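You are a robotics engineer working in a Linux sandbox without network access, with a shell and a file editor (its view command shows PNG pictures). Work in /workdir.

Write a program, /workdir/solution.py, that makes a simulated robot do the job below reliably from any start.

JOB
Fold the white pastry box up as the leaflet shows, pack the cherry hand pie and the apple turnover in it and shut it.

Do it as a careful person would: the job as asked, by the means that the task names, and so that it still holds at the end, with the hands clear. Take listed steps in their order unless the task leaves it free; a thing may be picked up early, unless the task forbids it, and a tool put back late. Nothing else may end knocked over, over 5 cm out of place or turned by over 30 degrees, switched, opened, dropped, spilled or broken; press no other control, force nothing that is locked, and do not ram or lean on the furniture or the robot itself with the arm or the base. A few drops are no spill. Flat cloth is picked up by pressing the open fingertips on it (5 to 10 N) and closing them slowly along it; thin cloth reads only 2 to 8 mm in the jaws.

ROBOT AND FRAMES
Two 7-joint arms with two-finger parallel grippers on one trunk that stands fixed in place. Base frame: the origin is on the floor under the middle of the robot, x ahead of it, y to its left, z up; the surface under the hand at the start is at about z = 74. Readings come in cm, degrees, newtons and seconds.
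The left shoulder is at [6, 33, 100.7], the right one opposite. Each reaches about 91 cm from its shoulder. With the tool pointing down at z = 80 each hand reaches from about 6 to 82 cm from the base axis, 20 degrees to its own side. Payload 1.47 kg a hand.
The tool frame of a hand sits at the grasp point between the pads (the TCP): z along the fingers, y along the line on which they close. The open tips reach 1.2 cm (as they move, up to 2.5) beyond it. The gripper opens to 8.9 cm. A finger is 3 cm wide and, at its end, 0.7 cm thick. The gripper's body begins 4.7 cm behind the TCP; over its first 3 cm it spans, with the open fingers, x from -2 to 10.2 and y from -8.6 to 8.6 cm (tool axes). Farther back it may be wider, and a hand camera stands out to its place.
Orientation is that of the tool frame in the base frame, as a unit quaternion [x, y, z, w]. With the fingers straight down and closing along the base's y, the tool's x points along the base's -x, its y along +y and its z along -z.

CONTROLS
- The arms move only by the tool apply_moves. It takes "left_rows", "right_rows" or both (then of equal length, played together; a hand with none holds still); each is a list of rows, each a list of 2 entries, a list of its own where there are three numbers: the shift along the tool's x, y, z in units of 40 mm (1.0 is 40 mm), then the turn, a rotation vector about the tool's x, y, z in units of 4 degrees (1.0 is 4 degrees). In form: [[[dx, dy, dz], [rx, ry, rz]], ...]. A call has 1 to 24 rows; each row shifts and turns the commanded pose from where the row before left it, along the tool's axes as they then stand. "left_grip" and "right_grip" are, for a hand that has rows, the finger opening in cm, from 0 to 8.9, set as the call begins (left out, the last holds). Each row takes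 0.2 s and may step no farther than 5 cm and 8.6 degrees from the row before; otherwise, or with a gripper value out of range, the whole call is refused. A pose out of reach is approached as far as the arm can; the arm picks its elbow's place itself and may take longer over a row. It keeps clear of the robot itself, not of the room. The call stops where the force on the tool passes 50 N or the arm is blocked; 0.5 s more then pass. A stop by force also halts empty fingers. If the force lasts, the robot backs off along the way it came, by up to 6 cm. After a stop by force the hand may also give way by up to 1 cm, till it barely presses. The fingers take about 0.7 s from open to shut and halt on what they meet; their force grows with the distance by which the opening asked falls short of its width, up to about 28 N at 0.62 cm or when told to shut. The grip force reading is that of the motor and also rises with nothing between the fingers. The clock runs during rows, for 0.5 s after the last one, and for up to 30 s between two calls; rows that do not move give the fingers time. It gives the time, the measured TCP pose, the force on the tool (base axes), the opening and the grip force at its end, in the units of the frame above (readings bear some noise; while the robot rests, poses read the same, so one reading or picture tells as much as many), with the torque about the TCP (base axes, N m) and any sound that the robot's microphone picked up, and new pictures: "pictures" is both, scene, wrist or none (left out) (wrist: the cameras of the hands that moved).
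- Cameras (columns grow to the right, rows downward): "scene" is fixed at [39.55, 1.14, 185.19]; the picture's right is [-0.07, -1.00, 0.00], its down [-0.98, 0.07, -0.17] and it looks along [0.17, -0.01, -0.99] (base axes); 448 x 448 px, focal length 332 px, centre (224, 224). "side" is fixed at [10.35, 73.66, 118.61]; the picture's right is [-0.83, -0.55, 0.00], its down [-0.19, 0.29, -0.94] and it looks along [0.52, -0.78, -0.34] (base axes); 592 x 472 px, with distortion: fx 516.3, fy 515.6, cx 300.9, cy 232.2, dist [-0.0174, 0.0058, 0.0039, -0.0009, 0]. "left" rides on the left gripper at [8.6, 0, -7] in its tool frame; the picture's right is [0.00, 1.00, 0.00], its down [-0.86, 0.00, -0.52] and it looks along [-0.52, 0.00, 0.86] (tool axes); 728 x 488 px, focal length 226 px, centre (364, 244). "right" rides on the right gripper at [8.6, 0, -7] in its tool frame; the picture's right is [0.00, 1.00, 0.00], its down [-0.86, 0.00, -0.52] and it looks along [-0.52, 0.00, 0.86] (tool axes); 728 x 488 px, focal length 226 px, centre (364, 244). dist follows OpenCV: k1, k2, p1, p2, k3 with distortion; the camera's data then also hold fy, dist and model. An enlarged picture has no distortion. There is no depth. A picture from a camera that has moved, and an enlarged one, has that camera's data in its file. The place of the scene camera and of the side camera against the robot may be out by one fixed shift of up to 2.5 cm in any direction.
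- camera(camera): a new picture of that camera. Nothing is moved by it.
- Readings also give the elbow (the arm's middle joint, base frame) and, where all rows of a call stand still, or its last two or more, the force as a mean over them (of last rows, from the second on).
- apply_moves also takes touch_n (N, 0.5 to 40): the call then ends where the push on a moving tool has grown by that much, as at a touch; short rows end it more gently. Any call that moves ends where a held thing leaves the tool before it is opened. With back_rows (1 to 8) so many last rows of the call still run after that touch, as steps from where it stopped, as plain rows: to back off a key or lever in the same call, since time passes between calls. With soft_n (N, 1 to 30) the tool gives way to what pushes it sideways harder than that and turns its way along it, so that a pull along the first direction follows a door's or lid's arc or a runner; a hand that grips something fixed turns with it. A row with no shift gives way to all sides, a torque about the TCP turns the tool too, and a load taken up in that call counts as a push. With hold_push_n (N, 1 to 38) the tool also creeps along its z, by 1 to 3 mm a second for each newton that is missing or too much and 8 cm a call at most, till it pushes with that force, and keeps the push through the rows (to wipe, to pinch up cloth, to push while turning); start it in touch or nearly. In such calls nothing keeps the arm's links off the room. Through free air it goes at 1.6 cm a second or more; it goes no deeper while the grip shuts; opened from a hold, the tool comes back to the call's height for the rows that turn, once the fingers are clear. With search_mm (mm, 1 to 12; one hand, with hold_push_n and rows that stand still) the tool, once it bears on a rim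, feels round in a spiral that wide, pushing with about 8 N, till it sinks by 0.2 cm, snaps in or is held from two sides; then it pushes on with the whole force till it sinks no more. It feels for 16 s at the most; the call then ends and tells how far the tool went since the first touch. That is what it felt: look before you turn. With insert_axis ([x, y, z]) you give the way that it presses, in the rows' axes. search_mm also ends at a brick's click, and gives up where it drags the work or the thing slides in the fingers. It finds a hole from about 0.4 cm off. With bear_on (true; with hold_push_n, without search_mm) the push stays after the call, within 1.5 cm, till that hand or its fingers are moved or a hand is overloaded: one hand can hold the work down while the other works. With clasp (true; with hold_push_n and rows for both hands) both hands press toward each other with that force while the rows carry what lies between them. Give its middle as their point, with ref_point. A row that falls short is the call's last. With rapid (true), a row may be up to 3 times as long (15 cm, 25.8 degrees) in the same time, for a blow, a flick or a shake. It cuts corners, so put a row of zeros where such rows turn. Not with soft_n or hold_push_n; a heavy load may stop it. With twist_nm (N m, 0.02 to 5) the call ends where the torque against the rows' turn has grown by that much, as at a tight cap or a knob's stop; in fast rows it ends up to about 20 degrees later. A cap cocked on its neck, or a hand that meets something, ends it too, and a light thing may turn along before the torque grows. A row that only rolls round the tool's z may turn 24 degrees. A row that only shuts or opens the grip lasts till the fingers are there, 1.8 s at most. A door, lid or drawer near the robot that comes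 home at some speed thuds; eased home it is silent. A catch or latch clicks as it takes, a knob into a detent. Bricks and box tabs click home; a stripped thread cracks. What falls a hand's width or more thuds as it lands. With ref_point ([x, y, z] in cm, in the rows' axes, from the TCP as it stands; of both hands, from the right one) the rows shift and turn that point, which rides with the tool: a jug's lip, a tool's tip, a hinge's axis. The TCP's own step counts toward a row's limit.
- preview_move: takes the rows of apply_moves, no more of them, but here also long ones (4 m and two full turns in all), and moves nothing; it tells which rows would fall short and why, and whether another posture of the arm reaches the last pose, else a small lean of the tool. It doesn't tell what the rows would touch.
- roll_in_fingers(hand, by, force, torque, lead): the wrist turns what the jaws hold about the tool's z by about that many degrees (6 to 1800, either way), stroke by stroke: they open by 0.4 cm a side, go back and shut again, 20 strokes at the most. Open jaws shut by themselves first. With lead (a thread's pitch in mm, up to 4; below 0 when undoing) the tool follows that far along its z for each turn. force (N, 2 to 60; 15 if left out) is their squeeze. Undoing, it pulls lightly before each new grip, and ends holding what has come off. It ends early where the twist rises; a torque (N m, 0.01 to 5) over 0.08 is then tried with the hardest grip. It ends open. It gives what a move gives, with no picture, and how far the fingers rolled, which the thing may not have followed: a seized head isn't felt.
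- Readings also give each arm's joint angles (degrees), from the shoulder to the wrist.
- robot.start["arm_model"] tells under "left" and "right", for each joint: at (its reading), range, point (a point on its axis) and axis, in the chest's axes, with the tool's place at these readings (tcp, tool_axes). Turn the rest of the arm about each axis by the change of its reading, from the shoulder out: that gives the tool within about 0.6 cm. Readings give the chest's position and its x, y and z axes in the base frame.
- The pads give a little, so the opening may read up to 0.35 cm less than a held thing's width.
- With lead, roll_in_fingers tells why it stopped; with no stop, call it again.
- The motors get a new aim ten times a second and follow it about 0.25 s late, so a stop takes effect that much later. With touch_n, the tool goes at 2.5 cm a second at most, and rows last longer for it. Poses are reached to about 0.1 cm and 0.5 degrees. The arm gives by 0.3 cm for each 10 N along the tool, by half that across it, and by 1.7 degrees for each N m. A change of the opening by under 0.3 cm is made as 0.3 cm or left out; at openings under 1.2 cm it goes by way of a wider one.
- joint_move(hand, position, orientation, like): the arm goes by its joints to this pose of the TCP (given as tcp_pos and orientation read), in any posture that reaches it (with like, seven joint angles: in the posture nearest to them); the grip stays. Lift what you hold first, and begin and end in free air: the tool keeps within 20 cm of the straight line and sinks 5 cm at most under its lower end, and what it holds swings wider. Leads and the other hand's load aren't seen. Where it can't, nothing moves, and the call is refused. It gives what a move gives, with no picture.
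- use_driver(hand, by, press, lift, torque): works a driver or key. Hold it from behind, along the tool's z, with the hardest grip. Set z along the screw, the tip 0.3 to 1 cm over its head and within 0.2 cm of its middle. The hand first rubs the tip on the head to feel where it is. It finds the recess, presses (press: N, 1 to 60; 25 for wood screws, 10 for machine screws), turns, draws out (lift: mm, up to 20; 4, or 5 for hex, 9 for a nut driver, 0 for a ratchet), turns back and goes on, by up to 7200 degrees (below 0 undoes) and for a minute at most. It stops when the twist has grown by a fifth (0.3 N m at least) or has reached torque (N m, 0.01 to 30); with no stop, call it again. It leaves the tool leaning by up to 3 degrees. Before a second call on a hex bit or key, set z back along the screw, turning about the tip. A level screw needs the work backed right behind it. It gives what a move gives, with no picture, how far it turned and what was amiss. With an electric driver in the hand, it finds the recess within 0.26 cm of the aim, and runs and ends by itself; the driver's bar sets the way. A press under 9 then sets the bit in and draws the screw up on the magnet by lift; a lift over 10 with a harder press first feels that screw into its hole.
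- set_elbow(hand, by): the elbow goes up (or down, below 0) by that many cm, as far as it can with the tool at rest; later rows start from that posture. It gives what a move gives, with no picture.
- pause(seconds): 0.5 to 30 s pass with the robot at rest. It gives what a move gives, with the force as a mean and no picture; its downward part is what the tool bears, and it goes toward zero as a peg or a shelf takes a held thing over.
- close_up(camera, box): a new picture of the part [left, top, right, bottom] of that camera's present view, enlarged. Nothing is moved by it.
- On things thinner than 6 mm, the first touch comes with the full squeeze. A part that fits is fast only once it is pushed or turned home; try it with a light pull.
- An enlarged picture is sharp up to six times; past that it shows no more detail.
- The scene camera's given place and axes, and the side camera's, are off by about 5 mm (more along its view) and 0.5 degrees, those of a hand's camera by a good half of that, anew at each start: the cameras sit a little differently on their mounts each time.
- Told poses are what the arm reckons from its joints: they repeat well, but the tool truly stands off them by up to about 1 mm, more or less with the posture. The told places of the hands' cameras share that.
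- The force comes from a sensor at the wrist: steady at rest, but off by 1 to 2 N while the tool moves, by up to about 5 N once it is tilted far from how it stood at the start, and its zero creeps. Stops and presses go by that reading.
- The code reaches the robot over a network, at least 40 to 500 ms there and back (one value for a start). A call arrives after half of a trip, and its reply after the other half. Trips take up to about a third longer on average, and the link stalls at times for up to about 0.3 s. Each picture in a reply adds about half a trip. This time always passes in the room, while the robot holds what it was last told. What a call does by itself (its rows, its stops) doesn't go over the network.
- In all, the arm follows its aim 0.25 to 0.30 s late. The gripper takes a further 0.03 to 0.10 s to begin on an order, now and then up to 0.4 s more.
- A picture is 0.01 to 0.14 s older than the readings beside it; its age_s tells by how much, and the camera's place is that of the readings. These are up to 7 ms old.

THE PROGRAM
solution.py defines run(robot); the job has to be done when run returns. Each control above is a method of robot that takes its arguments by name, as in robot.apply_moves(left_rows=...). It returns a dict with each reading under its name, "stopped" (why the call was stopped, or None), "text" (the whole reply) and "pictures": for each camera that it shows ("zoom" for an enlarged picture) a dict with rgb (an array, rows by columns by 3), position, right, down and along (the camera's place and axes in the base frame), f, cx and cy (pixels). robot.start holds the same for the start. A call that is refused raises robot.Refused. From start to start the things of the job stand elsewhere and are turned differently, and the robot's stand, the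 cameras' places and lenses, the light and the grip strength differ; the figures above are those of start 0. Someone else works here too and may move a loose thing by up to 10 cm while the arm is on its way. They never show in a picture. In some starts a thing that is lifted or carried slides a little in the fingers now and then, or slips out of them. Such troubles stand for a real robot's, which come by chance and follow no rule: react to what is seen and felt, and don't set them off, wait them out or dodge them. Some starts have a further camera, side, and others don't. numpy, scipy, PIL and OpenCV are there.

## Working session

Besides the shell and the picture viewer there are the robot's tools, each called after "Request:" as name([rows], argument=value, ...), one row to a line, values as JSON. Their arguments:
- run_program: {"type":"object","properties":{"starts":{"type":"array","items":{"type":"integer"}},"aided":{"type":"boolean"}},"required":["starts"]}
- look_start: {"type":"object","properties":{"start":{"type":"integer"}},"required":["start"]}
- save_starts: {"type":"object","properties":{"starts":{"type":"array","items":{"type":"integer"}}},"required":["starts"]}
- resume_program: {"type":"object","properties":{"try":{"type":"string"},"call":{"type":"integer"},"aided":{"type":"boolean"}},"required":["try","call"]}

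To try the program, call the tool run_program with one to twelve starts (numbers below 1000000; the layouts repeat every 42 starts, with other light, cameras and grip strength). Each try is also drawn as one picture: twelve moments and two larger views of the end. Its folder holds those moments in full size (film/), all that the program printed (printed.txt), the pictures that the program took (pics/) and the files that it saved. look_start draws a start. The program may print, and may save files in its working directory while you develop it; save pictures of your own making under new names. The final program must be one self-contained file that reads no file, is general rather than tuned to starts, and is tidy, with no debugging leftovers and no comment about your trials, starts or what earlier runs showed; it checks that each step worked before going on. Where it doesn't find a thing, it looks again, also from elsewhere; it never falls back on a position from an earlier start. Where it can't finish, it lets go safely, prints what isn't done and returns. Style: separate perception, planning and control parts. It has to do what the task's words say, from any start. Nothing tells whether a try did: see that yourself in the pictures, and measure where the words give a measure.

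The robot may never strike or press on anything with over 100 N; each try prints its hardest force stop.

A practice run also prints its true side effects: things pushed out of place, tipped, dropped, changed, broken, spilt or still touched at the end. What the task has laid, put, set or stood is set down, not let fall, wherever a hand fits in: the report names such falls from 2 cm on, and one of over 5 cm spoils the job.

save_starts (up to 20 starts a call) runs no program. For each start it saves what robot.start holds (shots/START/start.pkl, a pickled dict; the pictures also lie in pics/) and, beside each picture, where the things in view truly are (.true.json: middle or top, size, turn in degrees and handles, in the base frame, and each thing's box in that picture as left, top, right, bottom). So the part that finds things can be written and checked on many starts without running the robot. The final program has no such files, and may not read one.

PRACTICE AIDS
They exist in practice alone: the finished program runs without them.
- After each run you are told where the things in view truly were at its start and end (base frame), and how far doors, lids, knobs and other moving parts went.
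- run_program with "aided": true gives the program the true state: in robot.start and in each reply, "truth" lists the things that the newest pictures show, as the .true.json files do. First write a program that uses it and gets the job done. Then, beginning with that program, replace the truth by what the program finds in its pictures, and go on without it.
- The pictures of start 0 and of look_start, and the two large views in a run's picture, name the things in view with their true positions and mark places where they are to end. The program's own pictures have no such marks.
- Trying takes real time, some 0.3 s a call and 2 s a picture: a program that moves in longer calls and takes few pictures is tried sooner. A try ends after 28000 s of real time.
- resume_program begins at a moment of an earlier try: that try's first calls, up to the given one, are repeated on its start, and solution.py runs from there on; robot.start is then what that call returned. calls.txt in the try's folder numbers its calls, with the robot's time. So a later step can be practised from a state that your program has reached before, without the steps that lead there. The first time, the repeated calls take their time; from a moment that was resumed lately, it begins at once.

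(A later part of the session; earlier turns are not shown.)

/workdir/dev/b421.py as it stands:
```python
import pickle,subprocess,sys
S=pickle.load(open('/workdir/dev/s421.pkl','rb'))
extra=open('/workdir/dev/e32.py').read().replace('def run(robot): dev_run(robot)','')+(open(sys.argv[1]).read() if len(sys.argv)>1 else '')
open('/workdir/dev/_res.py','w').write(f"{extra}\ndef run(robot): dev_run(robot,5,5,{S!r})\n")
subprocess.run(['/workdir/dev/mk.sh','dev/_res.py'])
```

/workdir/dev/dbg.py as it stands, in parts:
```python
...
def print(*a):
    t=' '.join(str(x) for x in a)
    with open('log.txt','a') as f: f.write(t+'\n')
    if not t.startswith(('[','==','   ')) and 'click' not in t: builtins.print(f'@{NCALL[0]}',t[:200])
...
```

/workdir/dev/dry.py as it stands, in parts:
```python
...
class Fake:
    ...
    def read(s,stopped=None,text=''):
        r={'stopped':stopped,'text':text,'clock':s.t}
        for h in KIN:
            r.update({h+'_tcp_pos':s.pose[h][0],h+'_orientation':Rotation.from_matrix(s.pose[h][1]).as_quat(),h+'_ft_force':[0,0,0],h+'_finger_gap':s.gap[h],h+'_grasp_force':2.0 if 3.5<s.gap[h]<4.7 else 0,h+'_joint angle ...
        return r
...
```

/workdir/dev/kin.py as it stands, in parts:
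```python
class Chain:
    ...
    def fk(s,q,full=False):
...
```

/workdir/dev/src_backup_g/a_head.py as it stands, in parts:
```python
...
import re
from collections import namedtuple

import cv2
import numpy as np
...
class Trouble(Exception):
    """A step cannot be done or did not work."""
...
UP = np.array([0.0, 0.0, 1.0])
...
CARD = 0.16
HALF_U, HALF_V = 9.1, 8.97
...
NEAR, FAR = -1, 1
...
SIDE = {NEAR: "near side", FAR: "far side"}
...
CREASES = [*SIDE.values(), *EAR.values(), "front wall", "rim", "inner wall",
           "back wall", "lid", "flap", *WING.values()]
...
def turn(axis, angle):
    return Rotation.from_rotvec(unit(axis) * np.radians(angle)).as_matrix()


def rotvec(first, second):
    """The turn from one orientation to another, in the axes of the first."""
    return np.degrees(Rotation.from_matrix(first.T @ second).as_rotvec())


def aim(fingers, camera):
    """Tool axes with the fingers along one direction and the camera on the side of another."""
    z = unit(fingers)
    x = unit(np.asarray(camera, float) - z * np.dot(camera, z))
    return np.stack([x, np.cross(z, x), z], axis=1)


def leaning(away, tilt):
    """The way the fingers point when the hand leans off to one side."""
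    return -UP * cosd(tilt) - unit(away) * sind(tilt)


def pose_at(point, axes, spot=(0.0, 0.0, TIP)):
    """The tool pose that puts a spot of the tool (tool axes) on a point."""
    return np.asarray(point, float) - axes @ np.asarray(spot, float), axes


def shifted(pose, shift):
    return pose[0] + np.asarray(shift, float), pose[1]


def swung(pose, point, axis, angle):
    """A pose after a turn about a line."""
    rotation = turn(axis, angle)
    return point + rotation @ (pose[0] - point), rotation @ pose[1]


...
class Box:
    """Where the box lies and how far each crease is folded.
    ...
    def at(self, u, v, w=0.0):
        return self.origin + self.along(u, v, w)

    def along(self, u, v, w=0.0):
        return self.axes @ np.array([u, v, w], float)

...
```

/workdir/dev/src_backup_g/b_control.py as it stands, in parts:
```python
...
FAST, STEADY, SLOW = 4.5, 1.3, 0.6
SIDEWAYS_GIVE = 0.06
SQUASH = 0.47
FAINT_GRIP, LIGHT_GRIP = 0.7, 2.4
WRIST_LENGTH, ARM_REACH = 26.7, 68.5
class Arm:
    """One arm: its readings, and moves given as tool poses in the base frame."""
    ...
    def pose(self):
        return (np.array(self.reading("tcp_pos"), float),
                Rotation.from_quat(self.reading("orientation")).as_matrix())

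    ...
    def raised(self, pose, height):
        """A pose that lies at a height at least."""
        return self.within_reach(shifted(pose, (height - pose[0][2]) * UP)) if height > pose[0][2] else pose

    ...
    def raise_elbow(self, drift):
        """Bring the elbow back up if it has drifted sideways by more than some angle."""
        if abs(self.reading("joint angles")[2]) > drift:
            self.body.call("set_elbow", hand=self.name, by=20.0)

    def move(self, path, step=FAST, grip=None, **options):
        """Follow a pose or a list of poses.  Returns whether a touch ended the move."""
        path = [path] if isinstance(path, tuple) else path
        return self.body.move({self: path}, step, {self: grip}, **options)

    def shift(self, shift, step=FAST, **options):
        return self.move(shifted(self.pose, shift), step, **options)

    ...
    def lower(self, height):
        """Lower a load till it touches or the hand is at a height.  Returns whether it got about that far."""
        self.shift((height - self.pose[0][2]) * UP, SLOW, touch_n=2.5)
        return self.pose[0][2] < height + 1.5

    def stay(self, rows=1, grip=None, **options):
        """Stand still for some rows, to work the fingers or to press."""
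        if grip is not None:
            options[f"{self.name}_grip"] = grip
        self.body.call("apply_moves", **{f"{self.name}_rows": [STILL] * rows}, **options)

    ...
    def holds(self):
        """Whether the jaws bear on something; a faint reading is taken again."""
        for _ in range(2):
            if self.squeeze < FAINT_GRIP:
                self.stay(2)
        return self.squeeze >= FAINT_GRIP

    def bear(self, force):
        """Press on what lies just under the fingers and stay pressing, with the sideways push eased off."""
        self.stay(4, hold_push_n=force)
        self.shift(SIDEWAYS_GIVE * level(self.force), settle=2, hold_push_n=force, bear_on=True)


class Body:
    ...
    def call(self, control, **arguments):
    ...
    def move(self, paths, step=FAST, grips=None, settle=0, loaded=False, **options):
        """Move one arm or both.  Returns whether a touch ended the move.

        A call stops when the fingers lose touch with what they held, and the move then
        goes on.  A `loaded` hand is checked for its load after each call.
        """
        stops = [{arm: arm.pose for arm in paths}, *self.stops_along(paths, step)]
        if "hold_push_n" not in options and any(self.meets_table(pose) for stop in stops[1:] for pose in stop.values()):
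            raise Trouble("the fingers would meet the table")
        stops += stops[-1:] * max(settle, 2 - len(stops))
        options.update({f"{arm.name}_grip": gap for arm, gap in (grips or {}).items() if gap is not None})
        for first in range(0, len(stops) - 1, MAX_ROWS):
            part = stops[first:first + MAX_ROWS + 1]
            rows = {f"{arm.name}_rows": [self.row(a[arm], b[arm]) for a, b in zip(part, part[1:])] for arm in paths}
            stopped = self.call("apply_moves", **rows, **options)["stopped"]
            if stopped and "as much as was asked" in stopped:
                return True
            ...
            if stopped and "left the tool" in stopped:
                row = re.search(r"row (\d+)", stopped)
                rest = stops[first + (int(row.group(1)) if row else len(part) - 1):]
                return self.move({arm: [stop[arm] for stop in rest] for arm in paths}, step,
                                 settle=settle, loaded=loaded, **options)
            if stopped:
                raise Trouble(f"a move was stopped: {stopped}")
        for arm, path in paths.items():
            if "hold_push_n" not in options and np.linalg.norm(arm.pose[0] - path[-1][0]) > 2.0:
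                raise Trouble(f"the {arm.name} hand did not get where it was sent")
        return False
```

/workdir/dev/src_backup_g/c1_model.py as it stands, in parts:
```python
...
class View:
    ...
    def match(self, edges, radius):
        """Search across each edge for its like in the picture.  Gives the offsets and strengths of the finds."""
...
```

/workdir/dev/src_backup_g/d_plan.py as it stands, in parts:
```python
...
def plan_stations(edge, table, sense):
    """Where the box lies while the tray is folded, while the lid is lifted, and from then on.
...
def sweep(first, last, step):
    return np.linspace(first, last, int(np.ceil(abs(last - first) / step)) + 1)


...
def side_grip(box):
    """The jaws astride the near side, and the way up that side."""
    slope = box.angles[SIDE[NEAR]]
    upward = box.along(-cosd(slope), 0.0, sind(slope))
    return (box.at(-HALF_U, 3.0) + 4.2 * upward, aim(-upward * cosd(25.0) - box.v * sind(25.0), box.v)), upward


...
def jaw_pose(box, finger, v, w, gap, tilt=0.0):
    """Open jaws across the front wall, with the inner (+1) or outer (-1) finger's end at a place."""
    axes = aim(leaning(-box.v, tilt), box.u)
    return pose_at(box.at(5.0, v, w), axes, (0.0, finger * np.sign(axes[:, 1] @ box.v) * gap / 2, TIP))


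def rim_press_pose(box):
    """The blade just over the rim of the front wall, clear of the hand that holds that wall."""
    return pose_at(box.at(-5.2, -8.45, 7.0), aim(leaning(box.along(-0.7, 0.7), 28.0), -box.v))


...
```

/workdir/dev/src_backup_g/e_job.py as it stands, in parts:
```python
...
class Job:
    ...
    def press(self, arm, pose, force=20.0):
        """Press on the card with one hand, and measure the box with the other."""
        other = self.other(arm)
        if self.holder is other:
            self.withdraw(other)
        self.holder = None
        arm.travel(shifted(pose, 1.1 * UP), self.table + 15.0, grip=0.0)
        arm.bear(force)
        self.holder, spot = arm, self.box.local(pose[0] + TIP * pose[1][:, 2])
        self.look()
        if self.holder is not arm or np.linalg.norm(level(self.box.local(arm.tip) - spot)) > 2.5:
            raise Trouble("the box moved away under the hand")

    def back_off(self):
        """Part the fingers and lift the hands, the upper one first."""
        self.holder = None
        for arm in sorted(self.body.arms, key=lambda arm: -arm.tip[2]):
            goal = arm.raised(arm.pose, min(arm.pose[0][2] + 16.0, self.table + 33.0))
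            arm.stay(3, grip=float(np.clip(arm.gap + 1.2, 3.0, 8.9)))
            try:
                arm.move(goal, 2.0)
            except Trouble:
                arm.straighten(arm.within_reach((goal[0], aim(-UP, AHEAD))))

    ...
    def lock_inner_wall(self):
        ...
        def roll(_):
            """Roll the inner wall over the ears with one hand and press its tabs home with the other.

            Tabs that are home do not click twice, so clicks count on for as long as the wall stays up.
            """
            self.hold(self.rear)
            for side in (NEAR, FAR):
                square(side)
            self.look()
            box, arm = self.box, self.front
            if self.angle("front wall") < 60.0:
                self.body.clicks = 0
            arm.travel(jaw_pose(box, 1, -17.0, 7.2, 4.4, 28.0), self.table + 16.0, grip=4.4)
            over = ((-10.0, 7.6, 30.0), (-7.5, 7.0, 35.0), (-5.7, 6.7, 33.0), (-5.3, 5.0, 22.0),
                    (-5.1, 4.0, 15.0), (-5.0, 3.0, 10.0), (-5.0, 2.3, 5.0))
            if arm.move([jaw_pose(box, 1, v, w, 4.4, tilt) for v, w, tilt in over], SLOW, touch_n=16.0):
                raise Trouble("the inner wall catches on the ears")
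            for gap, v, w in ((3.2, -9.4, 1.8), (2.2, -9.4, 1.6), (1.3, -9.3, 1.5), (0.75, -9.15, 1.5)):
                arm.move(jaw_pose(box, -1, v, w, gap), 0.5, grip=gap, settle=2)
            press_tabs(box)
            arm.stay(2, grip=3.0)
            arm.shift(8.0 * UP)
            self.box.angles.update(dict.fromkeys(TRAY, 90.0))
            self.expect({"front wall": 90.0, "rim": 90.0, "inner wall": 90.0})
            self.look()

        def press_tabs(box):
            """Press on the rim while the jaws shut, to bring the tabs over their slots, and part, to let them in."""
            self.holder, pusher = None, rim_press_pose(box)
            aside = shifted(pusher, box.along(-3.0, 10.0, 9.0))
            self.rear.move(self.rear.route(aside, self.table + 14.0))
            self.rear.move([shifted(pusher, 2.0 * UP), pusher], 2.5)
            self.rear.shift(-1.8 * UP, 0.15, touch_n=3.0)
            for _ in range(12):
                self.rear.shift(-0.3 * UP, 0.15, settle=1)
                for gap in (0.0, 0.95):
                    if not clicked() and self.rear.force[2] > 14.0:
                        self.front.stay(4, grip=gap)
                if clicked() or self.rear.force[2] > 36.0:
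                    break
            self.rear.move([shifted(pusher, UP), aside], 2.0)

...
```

```bash
cd /workdir; cat > dev/clr.py <<'EOF'
import pickle,sys,re
exec(open('/workdir/dev/off2.py').read())
Rot=Rotation
exec(open('/workdir/dev/kin.py').read())
s=pickle.load(open('/workdir/shots/1/start.pkl','rb')); chest=np.array(s['chest position'])
CH={h:Chain(s['arm_model'][h],chest) for h in('left','right')}
def parts(h,q):
    p,R,pts,axs=CH[h].fk(np.array(q,float),True); z=R[:,2]
    return dict(upper=np.linspace(pts[1],pts[3],12),fore=np.linspace(pts[3],pts[4],16)[:-2],wc=pts[4][None],top=np.linspace(p-24.7*z,p-15*z,6),hand=np.linspace(p-15*z,p-5*z,5),cam=np.array([p+R@[8.6,0,-8]]))
def table(ql,qr):
    L,Rr=parts('left',ql),parts('right',qr)
    return {(a,b):cdist(L[a],Rr[b]).min() for a in L for b in Rr}
def gaps(ql,qr,n=5):
    return ' '.join(f"{a}/{b} {d:.1f}" for (a,b),d in sorted(table(ql,qr).items(),key=lambda t:t[1])[:n])
def walk(log):
    q={}; F=R=None
    txt=open(log).read().split('\n')
    head=[float(m.group(1)) for l in txt for m in [re.match(r'\[\d+\] calibrate \([-\d.]+,[-\d.]+,([-\d]+)\)',l)] if m]
    who={'F':'right','R':'left'} if not head or head[0]>0 else {'F':'left','R':'right'}
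    step=''
    for l in txt:
        if l.startswith('=='): step=l[3:5]
        m=re.match(r'\[(\d+)\] (joint_move|set_elbow) (\w+) .* -> \[(.*?)\]',l)
        if m: q[m.group(3)]=[float(x) for x in m.group(4).split()]
        m=re.match(r'   (\d+) ',l)
        if m:
            for k,a in re.findall(r'([FR]) tip .*? q \[(.*?)\]',l): q[who[k]]=[float(x) for x in a.split()]
            if len(q)==2: yield step,int(m.group(1)),dict(q),l
if __name__=='__main__':
    print('421 stop ',gaps([19.7,11.5,23.3,125.7,2.7,19.6,-13.5],[48,37,-36,107,30,46,-3]))
    print('41 tip stop',gaps([52.6,32.4,2.4,92.4,-20.6,63.7,150],[34,26,-24,123,44,38,-25]))
    for log in sys.argv[1:]:
        print('---',log)
        for step,n,q,l in walk(log):
            if min(table(q['left'],q['right']).values())<14.0: print(step,n,re.findall(r'[FR] tip \[.*?\]',l),gaps(q['left'],q['right'],4),'q3',q['left'][2],q['right'][2])
EOF
python3 dev/clr.py runs/080_start41/log.txt runs/080_start37/log.txt | awk '!s[$1 substr($0,index($0,"]\047]"),22)]++' | cut -c1-170; sed -n 150,162p runs/080_start41/log.txt | cut -c1-170
```

```text
421 stop  cam/wc 8.3 cam/fore 9.5 cam/top 12.6 cam/hand 14.8 hand/wc 16.4
41 tip stop top/fore 7.9 top/wc 11.0 hand/wc 11.6 hand/fore 11.6 wc/fore 14.7
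--- runs/080_start41/log.txt
2  73 ['F tip [ 7.6 -4.   2.6]'] hand/hand 13.6 top/hand 16.5 hand/top 16.7 top/top 16.8 q3 31.0 -28.0
2  74 ['F tip [ 6.9 -4.   1.4]'] hand/hand 12.7 hand/top 15.8 top/hand 15.9 top/top 16.1 q3 31.0 -27.0
2  90 ['R tip [-8.1  4.   3. ]'] cam/hand 12.9 hand/hand 14.2 cam/top 15.2 top/wc 15.8 q3 48.0 -25.0
2  91 ['R tip [-6.8  4.   1.2]'] cam/hand 11.3 hand/hand 12.4 top/wc 14.5 cam/top 14.9 q3 48.0 -25.0
3  135 ['F tip [ 6.  -6.4  3.5]'] hand/hand 13.9 top/hand 17.4 hand/top 17.7 top/top 17.9 q3 32.0 -25.0
4  153 ['R tip [-9.5 -1.6  8.6]'] top/fore 9.1 top/wc 11.9 hand/wc 12.5 hand/fore 12.6 q3 2.0 -25.0
4  154 ['R tip [-9.5 -1.6  8.5]'] top/fore 8.4 top/wc 11.7 hand/fore 11.8 hand/wc 12.0 q3 2.0 -25.0
4  155 ['R tip [-9.5 -1.8  8.7]'] top/fore 8.6 top/wc 11.7 hand/fore 11.8 hand/wc 12.0 q3 3.0 -25.0
5  194 ['F tip [-13.2  -3.9   3. ]'] hand/cam 13.6 top/cam 15.8 hand/hand 17.9 wc/top 19.4 q3 -4.0 -37.0
5  195 ['F tip [-10.5  -4.1   3. ]'] hand/cam 13.0 top/cam 15.2 hand/hand 16.1 top/hand 18.4 q3 -4.0 -36.0
5  196 ['F tip [-12.2  -3.9   3. ]'] hand/cam 13.4 top/cam 15.6 hand/hand 17.0 wc/top 19.3 q3 -4.0 -36.0
5  213 ['R tip [-7.6  1.9 10.5]'] cam/wc 9.3 cam/fore 9.4 cam/top 14.6 cam/hand 15.4 q3 14.0 -44.0
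5  214 ['R tip [-8.6  1.6 10.5]'] cam/fore 12.0 cam/wc 13.2 top/fore 17.6 hand/fore 17.6 q3 14.0 -44.0
5  215 ['R tip [-5.1 -8.4  7.1]'] top/fore 8.7 hand/fore 9.9 top/wc 11.0 hand/wc 11.0 q3 6.0 -44.0
5  216 ['R tip [-5.1 -8.4  5.7]'] top/fore 9.3 hand/fore 11.3 top/wc 11.9 hand/wc 12.0 q3 5.0 -44.0
5  217 ['R tip [-5.1 -8.4  5.7]'] top/fore 9.9 hand/fore 12.1 top/wc 12.6 hand/wc 12.7 q3 5.0 -44.0
5  219 ['R tip [-5.1 -8.5  5.7]'] top/fore 10.2 hand/fore 12.0 top/wc 12.2 hand/wc 12.4 q3 4.0 -44.0
5  220 ['R tip [-5.1 -8.5  5.6]'] top/fore 10.1 hand/fore 11.8 top/wc 12.1 hand/wc 12.2 q3 4.0 -44.0
5  221 ['F tip [ 5.1 -8.9  1.4]'] top/fore 10.5 hand/fore 12.3 top/wc 12.5 hand/wc 12.6 q3 4.0 -44.0
5  227 ['R tip [-8.4  1.8 10.8]'] cam/fore 10.7 cam/wc 12.2 hand/fore 16.6 top/fore 16.7 q3 13.0 -44.0
6  242 ['R tip [-6.5  5.6  3.1]'] cam/hand 13.7 hand/hand 14.6 top/wc 15.7 top/fore 15.8 q3 9.0 -48.0
7  319 ['R tip [-8.4 26.9  2.6]'] cam/hand 11.6 hand/hand 13.6 cam/top 13.9 cam/cam 14.5 q3 129.0 13.0
7  320 ['R tip [-7.2 27.   0.7]'] cam/hand 11.0 hand/hand 12.8 cam/cam 13.6 cam/top 14.6 q3 133.0 13.0
7  324 ['R tip [ 7.5 27.1  1.5]'] hand/cam 11.3 hand/hand 12.7 cam/cam 13.6 top/cam 14.7 q3 34.0 13.0
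7  325 ['R tip [ 7.2 27.1  0.6]'] hand/cam 12.0 hand/hand 12.7 cam/cam 13.8 top/cam 14.3 q3 33.0 13.0
7  326 ['R tip [11.9 27.   2.8]'] hand/cam 11.0 hand/hand 15.2 top/cam 15.2 cam/cam 15.9 q3 34.0 13.0
11 432 ['F tip [ 0.  -9.3 12.8]'] hand/hand 13.5 top/hand 17.4 hand/top 20.0 top/top 20.3 q3 8.0 -20.0
11 433 ['F tip [-0.1 -9.4 10.7]'] hand/hand 13.6 top/hand 18.9 hand/top 19.5 top/top 20.4 q3 8.0 -19.0
--- runs/080_start37/log.txt
2  76 ['F tip [ 7.5 -4.   2.6]'] hand/hand 13.5 hand/top 16.5 top/hand 16.8 top/top 16.9 q3 15.0 -17.0
2  77 ['F tip [ 6.9 -3.9  1.4]'] hand/hand 12.6 hand/top 15.7 top/hand 16.0 top/top 16.1 q3 15.0 -16.0
2  90 ['R tip [-8.1  4.   3. ]'] cam/hand 13.5 hand/hand 14.9 cam/top 15.6 top/wc 16.7 q3 45.0 -8.0
2  91 ['R tip [-6.8  3.9  1.2]'] cam/hand 11.9 hand/hand 12.9 cam/top 15.4 top/wc 15.9 q3 44.0 -8.0
4  146 ['R tip [-9.3 -1.9  8.8]'] top/fore 8.5 top/wc 10.1 hand/wc 11.0 hand/fore 12.3 q3 -4.0 -20.0
5  186 ['F tip [-10.6  -4.    3. ]'] hand/cam 12.9 top/cam 15.2 hand/hand 15.6 top/hand 18.1 q3 18.0 -12.0
5  203 ['R tip [-6.6  2.4 10.8]'] cam/wc 11.4 cam/top 13.1 cam/fore 13.7 cam/hand 14.0 q3 22.0 -44.0
5  204 ['R tip [-8.6  1.8 10.9]'] cam/fore 13.9 cam/wc 14.3 cam/top 19.6 hand/wc 19.9 q3 24.0 -44.0
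5  205 ['R tip [-5.2 -8.5  6.9]'] top/fore 12.0 cam/wc 12.1 top/wc 12.2 hand/wc 12.2 q3 17.0 -44.0
5  206 ['R tip [-5.2 -8.4  5.9]'] top/fore 13.1 hand/hand 13.4 top/wc 13.5 hand/wc 13.6 q3 14.0 -44.0
5  207 ['R tip [-5.2 -8.4  5.8]'] top/fore 13.2 hand/hand 13.5 top/wc 13.6 hand/wc 13.7 q3 14.0 -44.0
5  208 ['R tip [-5.2 -8.4  5.8]'] hand/hand 13.1 top/fore 13.3 top/wc 13.5 hand/wc 13.6 q3 13.0 -44.0
5  209 ['R tip [-5.2 -8.5  5.7]'] top/fore 13.4 hand/hand 13.7 top/wc 13.8 hand/wc 13.9 q3 13.0 -44.0
5  210 ['R tip [-5.2 -8.6  5.7]'] hand/hand 12.7 top/fore 12.8 top/wc 13.0 hand/wc 13.1 q3 12.0 -44.0
5  213 ['R tip [-5.2 -8.7  5.6]'] top/fore 12.8 top/wc 13.2 hand/wc 13.2 hand/hand 13.4 q3 12.0 -44.0
5  216 ['R tip [-8.3  1.7 11.1]'] cam/fore 13.3 cam/wc 13.6 cam/top 18.8 cam/hand 19.2 q3 28.0 -44.0
5  219 ['R tip [-8.3  1.8 22.8]'] cam/fore 11.9 cam/wc 13.3 hand/wc 18.8 cam/top 19.0 q3 20.0 -52.0
6  233 ['R tip [-6.4  5.5  3.1]'] cam/hand 13.2 hand/hand 13.9 cam/top 16.3 top/wc 16.7 q3 11.0 -20.0
7  303 ['R tip [-8.3 27.1  2.5]'] cam/hand 11.7 hand/hand 13.4 cam/top 14.1 top/wc 14.1 q3 8.0 -12.0
7  304 ['R tip [-7.2 27.   0.7]'] cam/hand 10.8 hand/hand 12.2 cam/cam 13.0 top/wc 13.7 q3 5.0 -12.0
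7  305 ['R tip [-11.3  27.    2.3]'] cam/hand 13.6 cam/top 14.8 hand/hand 16.6 top/wc 17.7 q3 -4.0 -12.0
7  307 ['R tip [16.2 27.   1. ]'] hand/cam 13.9 top/cam 15.9 hand/hand 19.5 cam/cam 20.1 q3 -3.0 -12.0
7  308 ['R tip [ 7.3 27.   1.2]'] hand/cam 11.5 hand/hand 12.7 cam/cam 13.5 top/cam 14.1 q3 -2.0 -12.0
7  310 ['R tip [11.9 27.   2.7]'] hand/cam 11.6 top/cam 15.7 hand/hand 16.1 cam/cam 16.8 q3 -2.0 -12.0
   145 F tip [  0.2 -12.7   0.2] f [-4.3 -2.8 16.6] gap 0.00/20.9 n=4 q [ 34  26 -25 122  43  39 -24] 
   146 F tip [  0.2 -12.7   0.2] f [ 0.3 -0.8 13.9] gap 0.00/20.4 n=3 q [ 34  26 -25 123  44  38 -25] 
   147 R tip [-1.6 20.  22.5] f [-0.  -0.3 -0.5] gap 0.00/22.3 n=1 q [-19   8  45 106  -6  68  29] 
[148] set_elbow left [-19   8  45 106  -6  68  29] -> [-19   9  45 106  -6  68  29] dt 0.9 
  !! 148 left hand out of reach, : row 1
[149] 303s l (54.1,-7.7,90)  | q 0.99 err -0.10 -0.13 +0.5  cpu 0.1
   150 R tip [-10.5   1.9   6.8] f [ 0.2 -1.2  0.1] gap 4.00/0.0 n=16 q [  3  18  40 136   6   5 121] 
   151 R tip [-9.4  2.1  2. ] f [ 0.3 -1.2  0. ] gap 4.00/0.0 n=9 q [ 10  26  32 135   4  -1 121] 
   152 R tip [-9.4  2.1  1.9] f [ 0.7 -1.7  0.2] gap 0.22/23.7 n=1 q [ 10  26  32 134   4  -1 121] 
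   153 R tip [-9.5 -1.6  8.6] f [ 1.2  1.5 -2.5] gap 0.22/24.3 n=15 q [ 52  32   2  93 -20  63 150] 
  !! 153 left hand out of reach, : row 12 (row 12: the arm would meet the other arm; short by 0.4 cm and 2.0 degrees)
   154 R tip [-9.5 -1.6  8.5] f [ 0.6  3.  -2.7] gap 0.22/24.4 n=9 q [ 53  32   2  92 -21  64 150] 
  !! 154 left hand out of reach, : row 1 (row 1: the arm would meet the other arm; short by 0.5 cm and 1.0 degrees)
```

```bash
cd /workdir; cat > dev/clr2.py <<'EOF'
exec(open('/workdir/dev/clr.py').read().split("if __name__")[0])
from scipy.optimize import least_squares
def solve(h,pose,q3,q0):
    def res(x):
        p,R=CH[h].fk(np.r_[x[:2],q3,x[2:]]); return np.r_[p-pose[0],30*Rot.from_matrix(R.T@pose[1]).as_rotvec()]
    r=least_squares(res,np.r_[q0[:2],q0[3:]]); return np.r_[r.x[:2],q3,r.x[2:]],np.abs(r.fun).max()
def worst(qs,qr):
    best=min(((d,k,i) for i,q in enumerate(qs) for k,d in table(q,qr).items()))
    return f"{best[1][0]}/{best[1][1]} {best[0]:.1f} @{best[2]}"
class FakeBody:
    readings={}
def follow(h,poses,q3,q0):
    out=[]
    for p in poses:
        q0,e=solve(h,p,q3,q0); out.append(q0)
        if e>0.3: print('   miss',round(e,1))
    return out
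def lerp(a,b,n):
    rv=rotvec(a[1],b[1]); return [(a[0]+s*(b[0]-a[0]),a[1]@Rot.from_rotvec(np.radians(s*rv)).as_matrix()) for s in np.linspace(0,1,n)]
if __name__=='__main__':
  for edge in (27.,31.5,36.5,41.5):
    st=plan_stations(edge,74.,1).tray; box=Box(st.origin+(1.5,-1,0),90.,{**dict.fromkeys(CREASES,0.),SIDE[NEAR]:88.})
    print('edge',edge)
    grip,up=side_grip(box)
    tip=[swung(grip,box.at(0,-HALF_V,CARD/2),np.cross(box.v,UP),a) for a in sweep(0,42,4)]
    ql=follow('left',tip[::-1],2,np.array([52,32,2,93,-20,63,150.]))
    for lean in (15,22):
        print(' tip lean',lean,[ (q3,worst(ql,solve('right',pose_at(box.at(0,-13),aim(leaning(-box.v,lean),box.u)),q3,np.array([34,26,-24,123,44,38,-25.]))[0])) for q3 in(-45,-25,0)])
    pusher=rim_press_pose(box); jaw=jaw_pose(box,-1,-9.15,1.5,0.75)
    QR={q3:solve('right',jaw,q3,np.array([48,37,-36,107,30,46,-3.]))[0] for q3 in(-55,-40,-20,0)}
    ql=follow('left',[shifted(pusher,2*UP),pusher,shifted(pusher,-1.5*UP)],8,np.array([43,30,6,110,-20,12,-27.]))
    print(' pusher',[(q3,worst(ql,q)) for q3,q in QR.items()])
    for name,aside in (('old',shifted(pusher,box.along(-3,10,3.5))),('up',pose_at(box.at(-6,6,11),aim(-UP,-box.v))),('lean15',pose_at(box.at(-6,6,11),aim(leaning(box.along(-0.7,0.7),15),-box.v)))):
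        z=aside[1][:,2]
        spin=[(aside[0],aim(z,turn(UP,a)@-box.v)) for a in (0,20,40,60,80,100)]
        qs=follow('left',spin,15,np.array([30,12,14,133,-11,20,-40.]))
        qa=follow('left',lerp(aside,shifted(pusher,2*UP),8),12,qs[0])
        print('  ',name,'spin',[(q3,worst(qs,QR[q3])) for q3 in(-40,0)],'in',[(q3,worst(qa,QR[q3])) for q3 in(-40,0)],'q6',round(min(q[5] for q in qs+qa)))
EOF
python3 dev/clr2.py
```

```text
edge 27.0
 tip lean 15 [(-45, 'top/fore 9.1 @0'), (-25, 'top/fore 9.8 @0'), (0, 'top/fore 10.5 @0')]
 tip lean 22 [(-45, 'top/fore 10.4 @0'), (-25, 'top/fore 10.9 @0'), (0, 'top/fore 11.5 @0')]
 pusher [(-55, 'cam/wc 11.1 @0'), (-40, 'cam/wc 10.9 @0'), (-20, 'cam/wc 11.0 @0'), (0, 'cam/wc 11.2 @0')]
   old spin [(-40, 'cam/wc 11.8 @2'), (0, 'cam/wc 13.7 @2')] in [(-40, 'cam/wc 10.8 @6'), (0, 'cam/wc 11.2 @7')] q6 3
   up spin [(-40, 'cam/top 9.9 @2'), (0, 'cam/top 9.9 @2')] in [(-40, 'cam/wc 9.4 @4'), (0, 'cam/wc 10.4 @5')] q6 8
   lean15 spin [(-40, 'cam/wc 12.3 @1'), (0, 'cam/top 12.8 @2')] in [(-40, 'cam/wc 10.0 @5'), (0, 'cam/wc 10.9 @6')] q6 8
edge 31.5
 tip lean 15 [(-45, 'top/fore 7.8 @0'), (-25, 'top/fore 8.9 @0'), (0, 'top/fore 10.0 @0')]
 tip lean 22 [(-45, 'top/fore 9.4 @0'), (-25, 'top/fore 10.3 @0'), (0, 'top/fore 11.2 @0')]
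 pusher [(-55, 'top/fore 10.1 @0'), (-40, 'cam/wc 11.1 @0'), (-20, 'cam/wc 10.9 @0'), (0, 'cam/wc 11.0 @0')]
   old spin [(-40, 'cam/wc 10.9 @2'), (0, 'cam/wc 13.1 @2')] in [(-40, 'cam/wc 10.8 @5'), (0, 'cam/wc 11.0 @7')] q6 3
   up spin [(-40, 'cam/top 9.9 @2'), (0, 'cam/top 9.9 @2')] in [(-40, 'cam/wc 9.0 @3'), (0, 'cam/wc 10.1 @4')] q6 9
   lean15 spin [(-40, 'cam/wc 11.4 @1'), (0, 'cam/top 12.8 @2')] in [(-40, 'cam/wc 9.7 @4'), (0, 'cam/wc 10.6 @5')] q6 9
edge 36.5
 tip lean 15 [(-45, 'top/fore 6.8 @0'), (-25, 'top/fore 8.2 @0'), (0, 'top/fore 9.7 @0')]
 tip lean 22 [(-45, 'top/fore 8.4 @0'), (-25, 'top/fore 9.8 @0'), (0, 'top/fore 11.1 @0')]
 pusher [(-55, 'top/fore 8.5 @0'), (-40, 'top/fore 10.4 @0'), (-20, 'cam/wc 11.0 @0'), (0, 'cam/wc 10.9 @0')]
   old spin [(-40, 'cam/wc 10.2 @2'), (0, 'cam/wc 12.5 @2')] in [(-40, 'top/fore 10.4 @7'), (0, 'cam/wc 10.9 @7')] q6 5
   up spin [(-40, 'cam/wc 9.8 @1'), (0, 'cam/top 9.9 @2')] in [(-40, 'cam/wc 8.8 @3'), (0, 'cam/wc 9.7 @4')] q6 11
   lean15 spin [(-40, 'cam/wc 10.7 @1'), (0, 'cam/top 12.8 @2')] in [(-40, 'cam/wc 9.5 @4'), (0, 'cam/wc 10.3 @5')] q6 11
edge 41.5
 tip lean 15 [(-45, 'top/fore 6.1 @0'), (-25, 'top/fore 7.7 @0'), (0, 'top/fore 9.6 @0')]
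 tip lean 22 [(-45, 'top/fore 7.7 @0'), (-25, 'top/fore 9.3 @0'), (0, 'top/fore 11.1 @0')]
 pusher [(-55, 'top/fore 6.9 @0'), (-40, 'top/fore 9.1 @0'), (-20, 'top/fore 11.1 @0'), (0, 'cam/wc 10.9 @0')]
   old spin [(-40, 'cam/wc 9.7 @2'), (0, 'cam/wc 12.0 @2')] in [(-40, 'top/fore 9.1 @7'), (0, 'cam/wc 10.9 @6')] q6 8
   up spin [(-40, 'cam/wc 9.4 @1'), (0, 'cam/top 9.9 @2')] in [(-40, 'cam/wc 8.7 @2'), (0, 'cam/wc 9.5 @4')] q6 15
   lean15 spin [(-40, 'cam/wc 10.1 @1'), (0, 'cam/wc 12.6 @1')] in [(-40, 'top/fore 9.1 @7'), (0, 'cam/wc 10.1 @5')] q6 15
```

```bash
cd /workdir; python3 - <<'EOF'
import re
def sub(path,old,new):
    s=open(path).read(); assert s.count(old)==1,(path,old,s.count(old)); open(path,'w').write(s.replace(old,new))
sub('src/a_head.py',"from collections import namedtuple\n","from collections import namedtuple\nfrom contextlib import suppress\n")
sub('src/b_control.py','''        A call stops when the fingers lose touch with what they held, and the move then
        goes on.  A `loaded` hand is checked for its load after each call.
        """
''','''        A call stops when the fingers lose touch with what they held, and the move then
        goes on.  A `loaded` hand is checked for its load after each call.  A hand that
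        presses is aimed deeper than it stands, and so ends a little off its goal.
        """
        leeway = {arm: 2.0 + 0.1 * np.linalg.norm(arm.force) for arm in paths}
''')
sub('src/b_control.py',"np.linalg.norm(arm.pose[0] - path[-1][0]) > 2.0:","np.linalg.norm(arm.pose[0] - path[-1][0]) > leeway[arm]:")
sub('src/b_control.py','''    def bear(self, force):''','''    def release(self, table):
        """Part the fingers; what they hold aloft is lowered first."""
        height = self.tip[2] - table
        if self.gap > 0.1 and height > 3.0 and self.holds():
            with suppress(Trouble):
                self.lower(self.pose[0][2] - height + 1.5)
        self.stay(3, grip=float(np.clip(self.gap + 1.2, 3.0, WIDE_OPEN)))

    def bear(self, force):''')
sub('src/b_control.py',"SQUASH = 0.47\n","SQUASH, WIDE_OPEN = 0.47, 8.9\n")
sub('src/e_job.py','''        """Part the fingers and lift the hands, the upper one first."""''','''        """Let go and lift the hands, the upper one first."""''')
sub('src/e_job.py','''            goal = arm.raised(arm.pose, min(arm.pose[0][2] + 16.0, self.table + 33.0))
            arm.stay(3, grip=float(np.clip(arm.gap + 1.2, 3.0, 8.9)))
''','''            arm.release(self.table)
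            goal = arm.raised(arm.pose, min(arm.pose[0][2] + 16.0, self.table + 33.0))
''')
sub('src/e_job.py','''self.table + 15.0, grip=0.0)
        arm.bear(force)
''','''self.table + 15.0, grip=0.0)
        arm.raise_elbow(15.0)
        arm.bear(force)
''')
sub('src/e_job.py','''            Tabs that are home do not click twice, so clicks count on for as long as the wall stays up.
''','''            Tabs that are home do not click twice, so clicks count on for as long as the wall stays up.
            The jaws end wide open, as a wall that is not locked springs apart and would cling between them.
''')
sub('src/e_job.py','''            over = ((-10.0, 7.6, 30.0), (-7.5, 7.0, 35.0), (-5.7, 6.7, 33.0), (-5.3, 5.0, 22.0),
                    (-5.1, 4.0, 15.0), (-5.0, 3.0, 10.0), (-5.0, 2.3, 5.0))
            if arm.move([jaw_pose(box, 1, v, w, 4.4, tilt) for v, w, tilt in over], SLOW, touch_n=16.0):
                raise Trouble("the inner wall catches on the ears")
            for gap, v, w in ((3.2, -9.4, 1.8), (2.2, -9.4, 1.6), (1.3, -9.3, 1.5), (0.75, -9.15, 1.5)):
                arm.move(jaw_pose(box, -1, v, w, gap), 0.5, grip=gap, settle=2)
            press_tabs(box)
            arm.stay(2, grip=3.0)
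            arm.shift(8.0 * UP)
''','''            arm.raise_elbow(15.0)
            try:
                clamp_wall(box)
                press_tabs(box)
            finally:
                arm.stay(4, grip=WIDE_OPEN)
            arm.shift(8.0 * UP)
''')
sub('src/e_job.py','''        def press_tabs(box):''','''        def clamp_wall(box):
            """Draw the front wall upright and the inner wall down behind it, and close the jaws on both."""
            over = ((-10.0, 7.6, 30.0), (-7.5, 7.0, 35.0), (-5.7, 6.7, 33.0), (-5.3, 5.0, 22.0),
                    (-5.1, 4.0, 15.0), (-5.0, 3.0, 10.0), (-5.0, 2.3, 5.0))
            if self.front.move([jaw_pose(box, 1, v, w, 4.4, tilt) for v, w, tilt in over], SLOW, touch_n=16.0):
                raise Trouble("the inner wall catches on the ears")
            for gap, v, w in ((3.2, -9.4, 1.8), (2.2, -9.4, 1.6), (1.3, -9.3, 1.5), (0.75, -9.15, 1.5)):
                self.front.move(jaw_pose(box, -1, v, w, gap), 0.5, grip=gap, settle=2)

        def press_tabs(box):''')
sub('src/e_job.py',"box.along(-3.0, 10.0, 9.0)","box.along(-3.0, 11.0, 5.0)")
EOF
cat > dev/inj1.py <<'EOF'
_route=Arm.route; INJ=[0]
def _iroute(self,goal,height):
    if self is JOB[0].rear and JOB[0].front.gap<1.2 and JOB[0].front.gap>0.3 and not INJ[0]:
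        INJ[0]=1; self.move(_route(self,goal,height)); raise Trouble('injected')
    return _route(self,goal,height)
Arm.route=_iroute
EOF
python3 dev/b421.py dev/inj1.py
```

```text
(no output)
```

Request:
resume_program(try="082_start421", call=183, aided=true)

```text
start 421: the program ran to its end; ended at 815 s after 136 calls; force stops 1, the hardest at 50 N; side effects: none; picture: runs/084_start421/film.png
truly, at the start (base frame, cm): white pastry box middle [65.2, -17.5, 74.1], turned 24.0 degrees; cherry hand pie middle [74.0, 20.2, 75.0], turned 173.0 degrees; white pastry box inside top [65.2, -17.4, 74.2], turned 24.0 degrees; apple turnover middle [85.3, -36.7, 75.0], turned -117.0 degrees; white pastry box lid flap middle [51.2, 13.3, 74.1], turned to 0.0 degrees (shut 90.0, open 0.0); white pastry box lid middle [55.7, 3.4, 74.1], turned to 0.0 degrees (shut 90.0, open 0.0); white pastry box left lid wing middle [45.6, -0.8, 74.1], turned to 0.0 degrees (shut 90.0, open 0.0); white pastry box right lid wing middle [65.5, 8.2, 74.1], turned to 0.0 degrees (shut 90.0, open 0.0); white pastry box back wall middle [60.4, -6.9, 74.1], turned to -0.0 degrees (shut 90.0, open 0.0); white pastry box left back ear middle [49.7, -11.8, 74.1], turned to 0.0 degrees (shut 90.0, open 0.0); white pastry box right back ear middle [71.2, -2.1, 74.1], turned to 0.0 degrees (shut 90.0, open 0.0); white pastry box left front ear middle [59.3, -33.0, 74.1], turned to -0.0 degrees (shut 90.0, open 0.0); white pastry box left side middle [54.5, -22.4, 74.1], turned to 0.0 degrees (shut 90.0, open 0.0); white pastry box right side middle [76.0, -12.7, 74.1], turned to 0.0 degrees (shut 90.0, open 0.0); white pastry box front wall middle [70.0, -28.2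, 74.1], turned to -0.0 degrees (shut 90.0, open 0.0); white pastry box wall top middle [71.3, -30.9, 74.1], turned to -0.0 degrees (shut 90.0, open 0.0)
truly, at the end (base frame, cm): white pastry box middle [53.1, -8.6, 74.1], turned 0.0 degrees; cherry hand pie middle [74.0, 20.2, 75.0], turned 173.0 degrees; white pastry box inside top [53.1, -8.5, 74.2], turned 0.0 degrees; apple turnover middle [85.3, -36.7, 75.0], turned -117.0 degrees; white pastry box inner wall middle [53.2, -19.6, 79.5], turned to 80.4 degrees (shut 90.0, open 0.0); white pastry box wall top middle [53.3, -21.7, 77.9], turned to 27.0 degrees (shut 90.0, open 0.0); white pastry box left back ear middle [46.8, 0.7, 76.7], turned to 78.2 degrees (shut 90.0, open 0.0); white pastry box front wall middle [53.2, -19.6, 75.9], turned to 40.7 degrees (shut 90.0, open 0.0); white pastry box left front ear middle [47.1, -17.4, 76.7], turned to 88.7 degrees (shut 90.0, open 0.0); white pastry box right back ear middle [59.3, 0.6, 76.7], turned to 81.6 degrees (shut 90.0, open 0.0); white pastry box lid middle [53.0, 14.4, 74.1], turned to -1.1 degrees (shut 90.0, open 0.0); white pastry box right front ear middle [59.3, -17.3, 76.7], turned to 88.6 degrees (shut 90.0, open 0.0); white pastry box back wall middle [53.1, 3.1, 74.1], turned to 0.8 degrees (shut 90.0, open 0.0); white pastry box left lid wing middle [42.1, 14.7, 74.1], turned to 0.1 degrees (shut 90.0, open 0.0); white pastry box right lid wing middle [63.9, 14.9, 74.2], turned to 1.2 degrees (shut 90.0, open 0.0); white pastry box lid flap middle [52.9, 25.3, 74.1], turned to 0.4 degrees (shut 90.0, open 0.0)
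truly, parts that move: white pastry box lid flap turns from 90 (shut) to 0 (open) degrees: 0 at the start, 0 to 0.4 on the way, 0.4 at the end; white pastry box lid turns from 90 (shut) to 0 (open) degrees: 0 at the start, -1.8 to 0 on the way, -1.1 at the end; white pastry box left lid wing turns from 90 (shut) to 0 (open) degrees: 0 at the start, 0 to 0.1 on the way, 0.1 at the end; white pastry box right lid wing turns from 90 (shut) to 0 (open) degrees: 0 at the start, 0 to 1.3 on the way, 1.2 at the end; white pastry box back wall turns from 90 (shut) to 0 (open) degrees: -0 at the start, -0 to 1.6 on the way, 0.8 at the end; white pastry box left back ear turns from 90 (shut) to 0 (open) degrees: 0 at the start, 0 to 78.4 on the way, 78.2 at the end; white pastry box right back ear turns from 90 (shut) to 0 (open) degrees: 0 at the start, 0 to 81.8 on the way, 81.6 at the end; white pastry box left front ear turns from 90 (shut) to 0 (open) degrees: -0 at the start, -0 to 90 on the way, 88.7 at the end
@196   !! 196 right hand out of reach, : row 1
@206 Trying again, as injected.
@219   !! 219 right hand out of reach, : row 1
@224 Trying again, as a move was stopped: stopped in row 3 (left hand): the force on the tool passed its limit at 50 N (the readings are from after the stop); the commanded pose is now the measured one.
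@241   !! 241 left hand out of reach, : row 1
@258   !! 258 right hand out of reach, : row 1
@260 Trying again, as the inner wall catches on the ears.
@287   !! 287 left hand out of reach, : row 1
@305 Trying again, as the inner wall catches on the ears.
```

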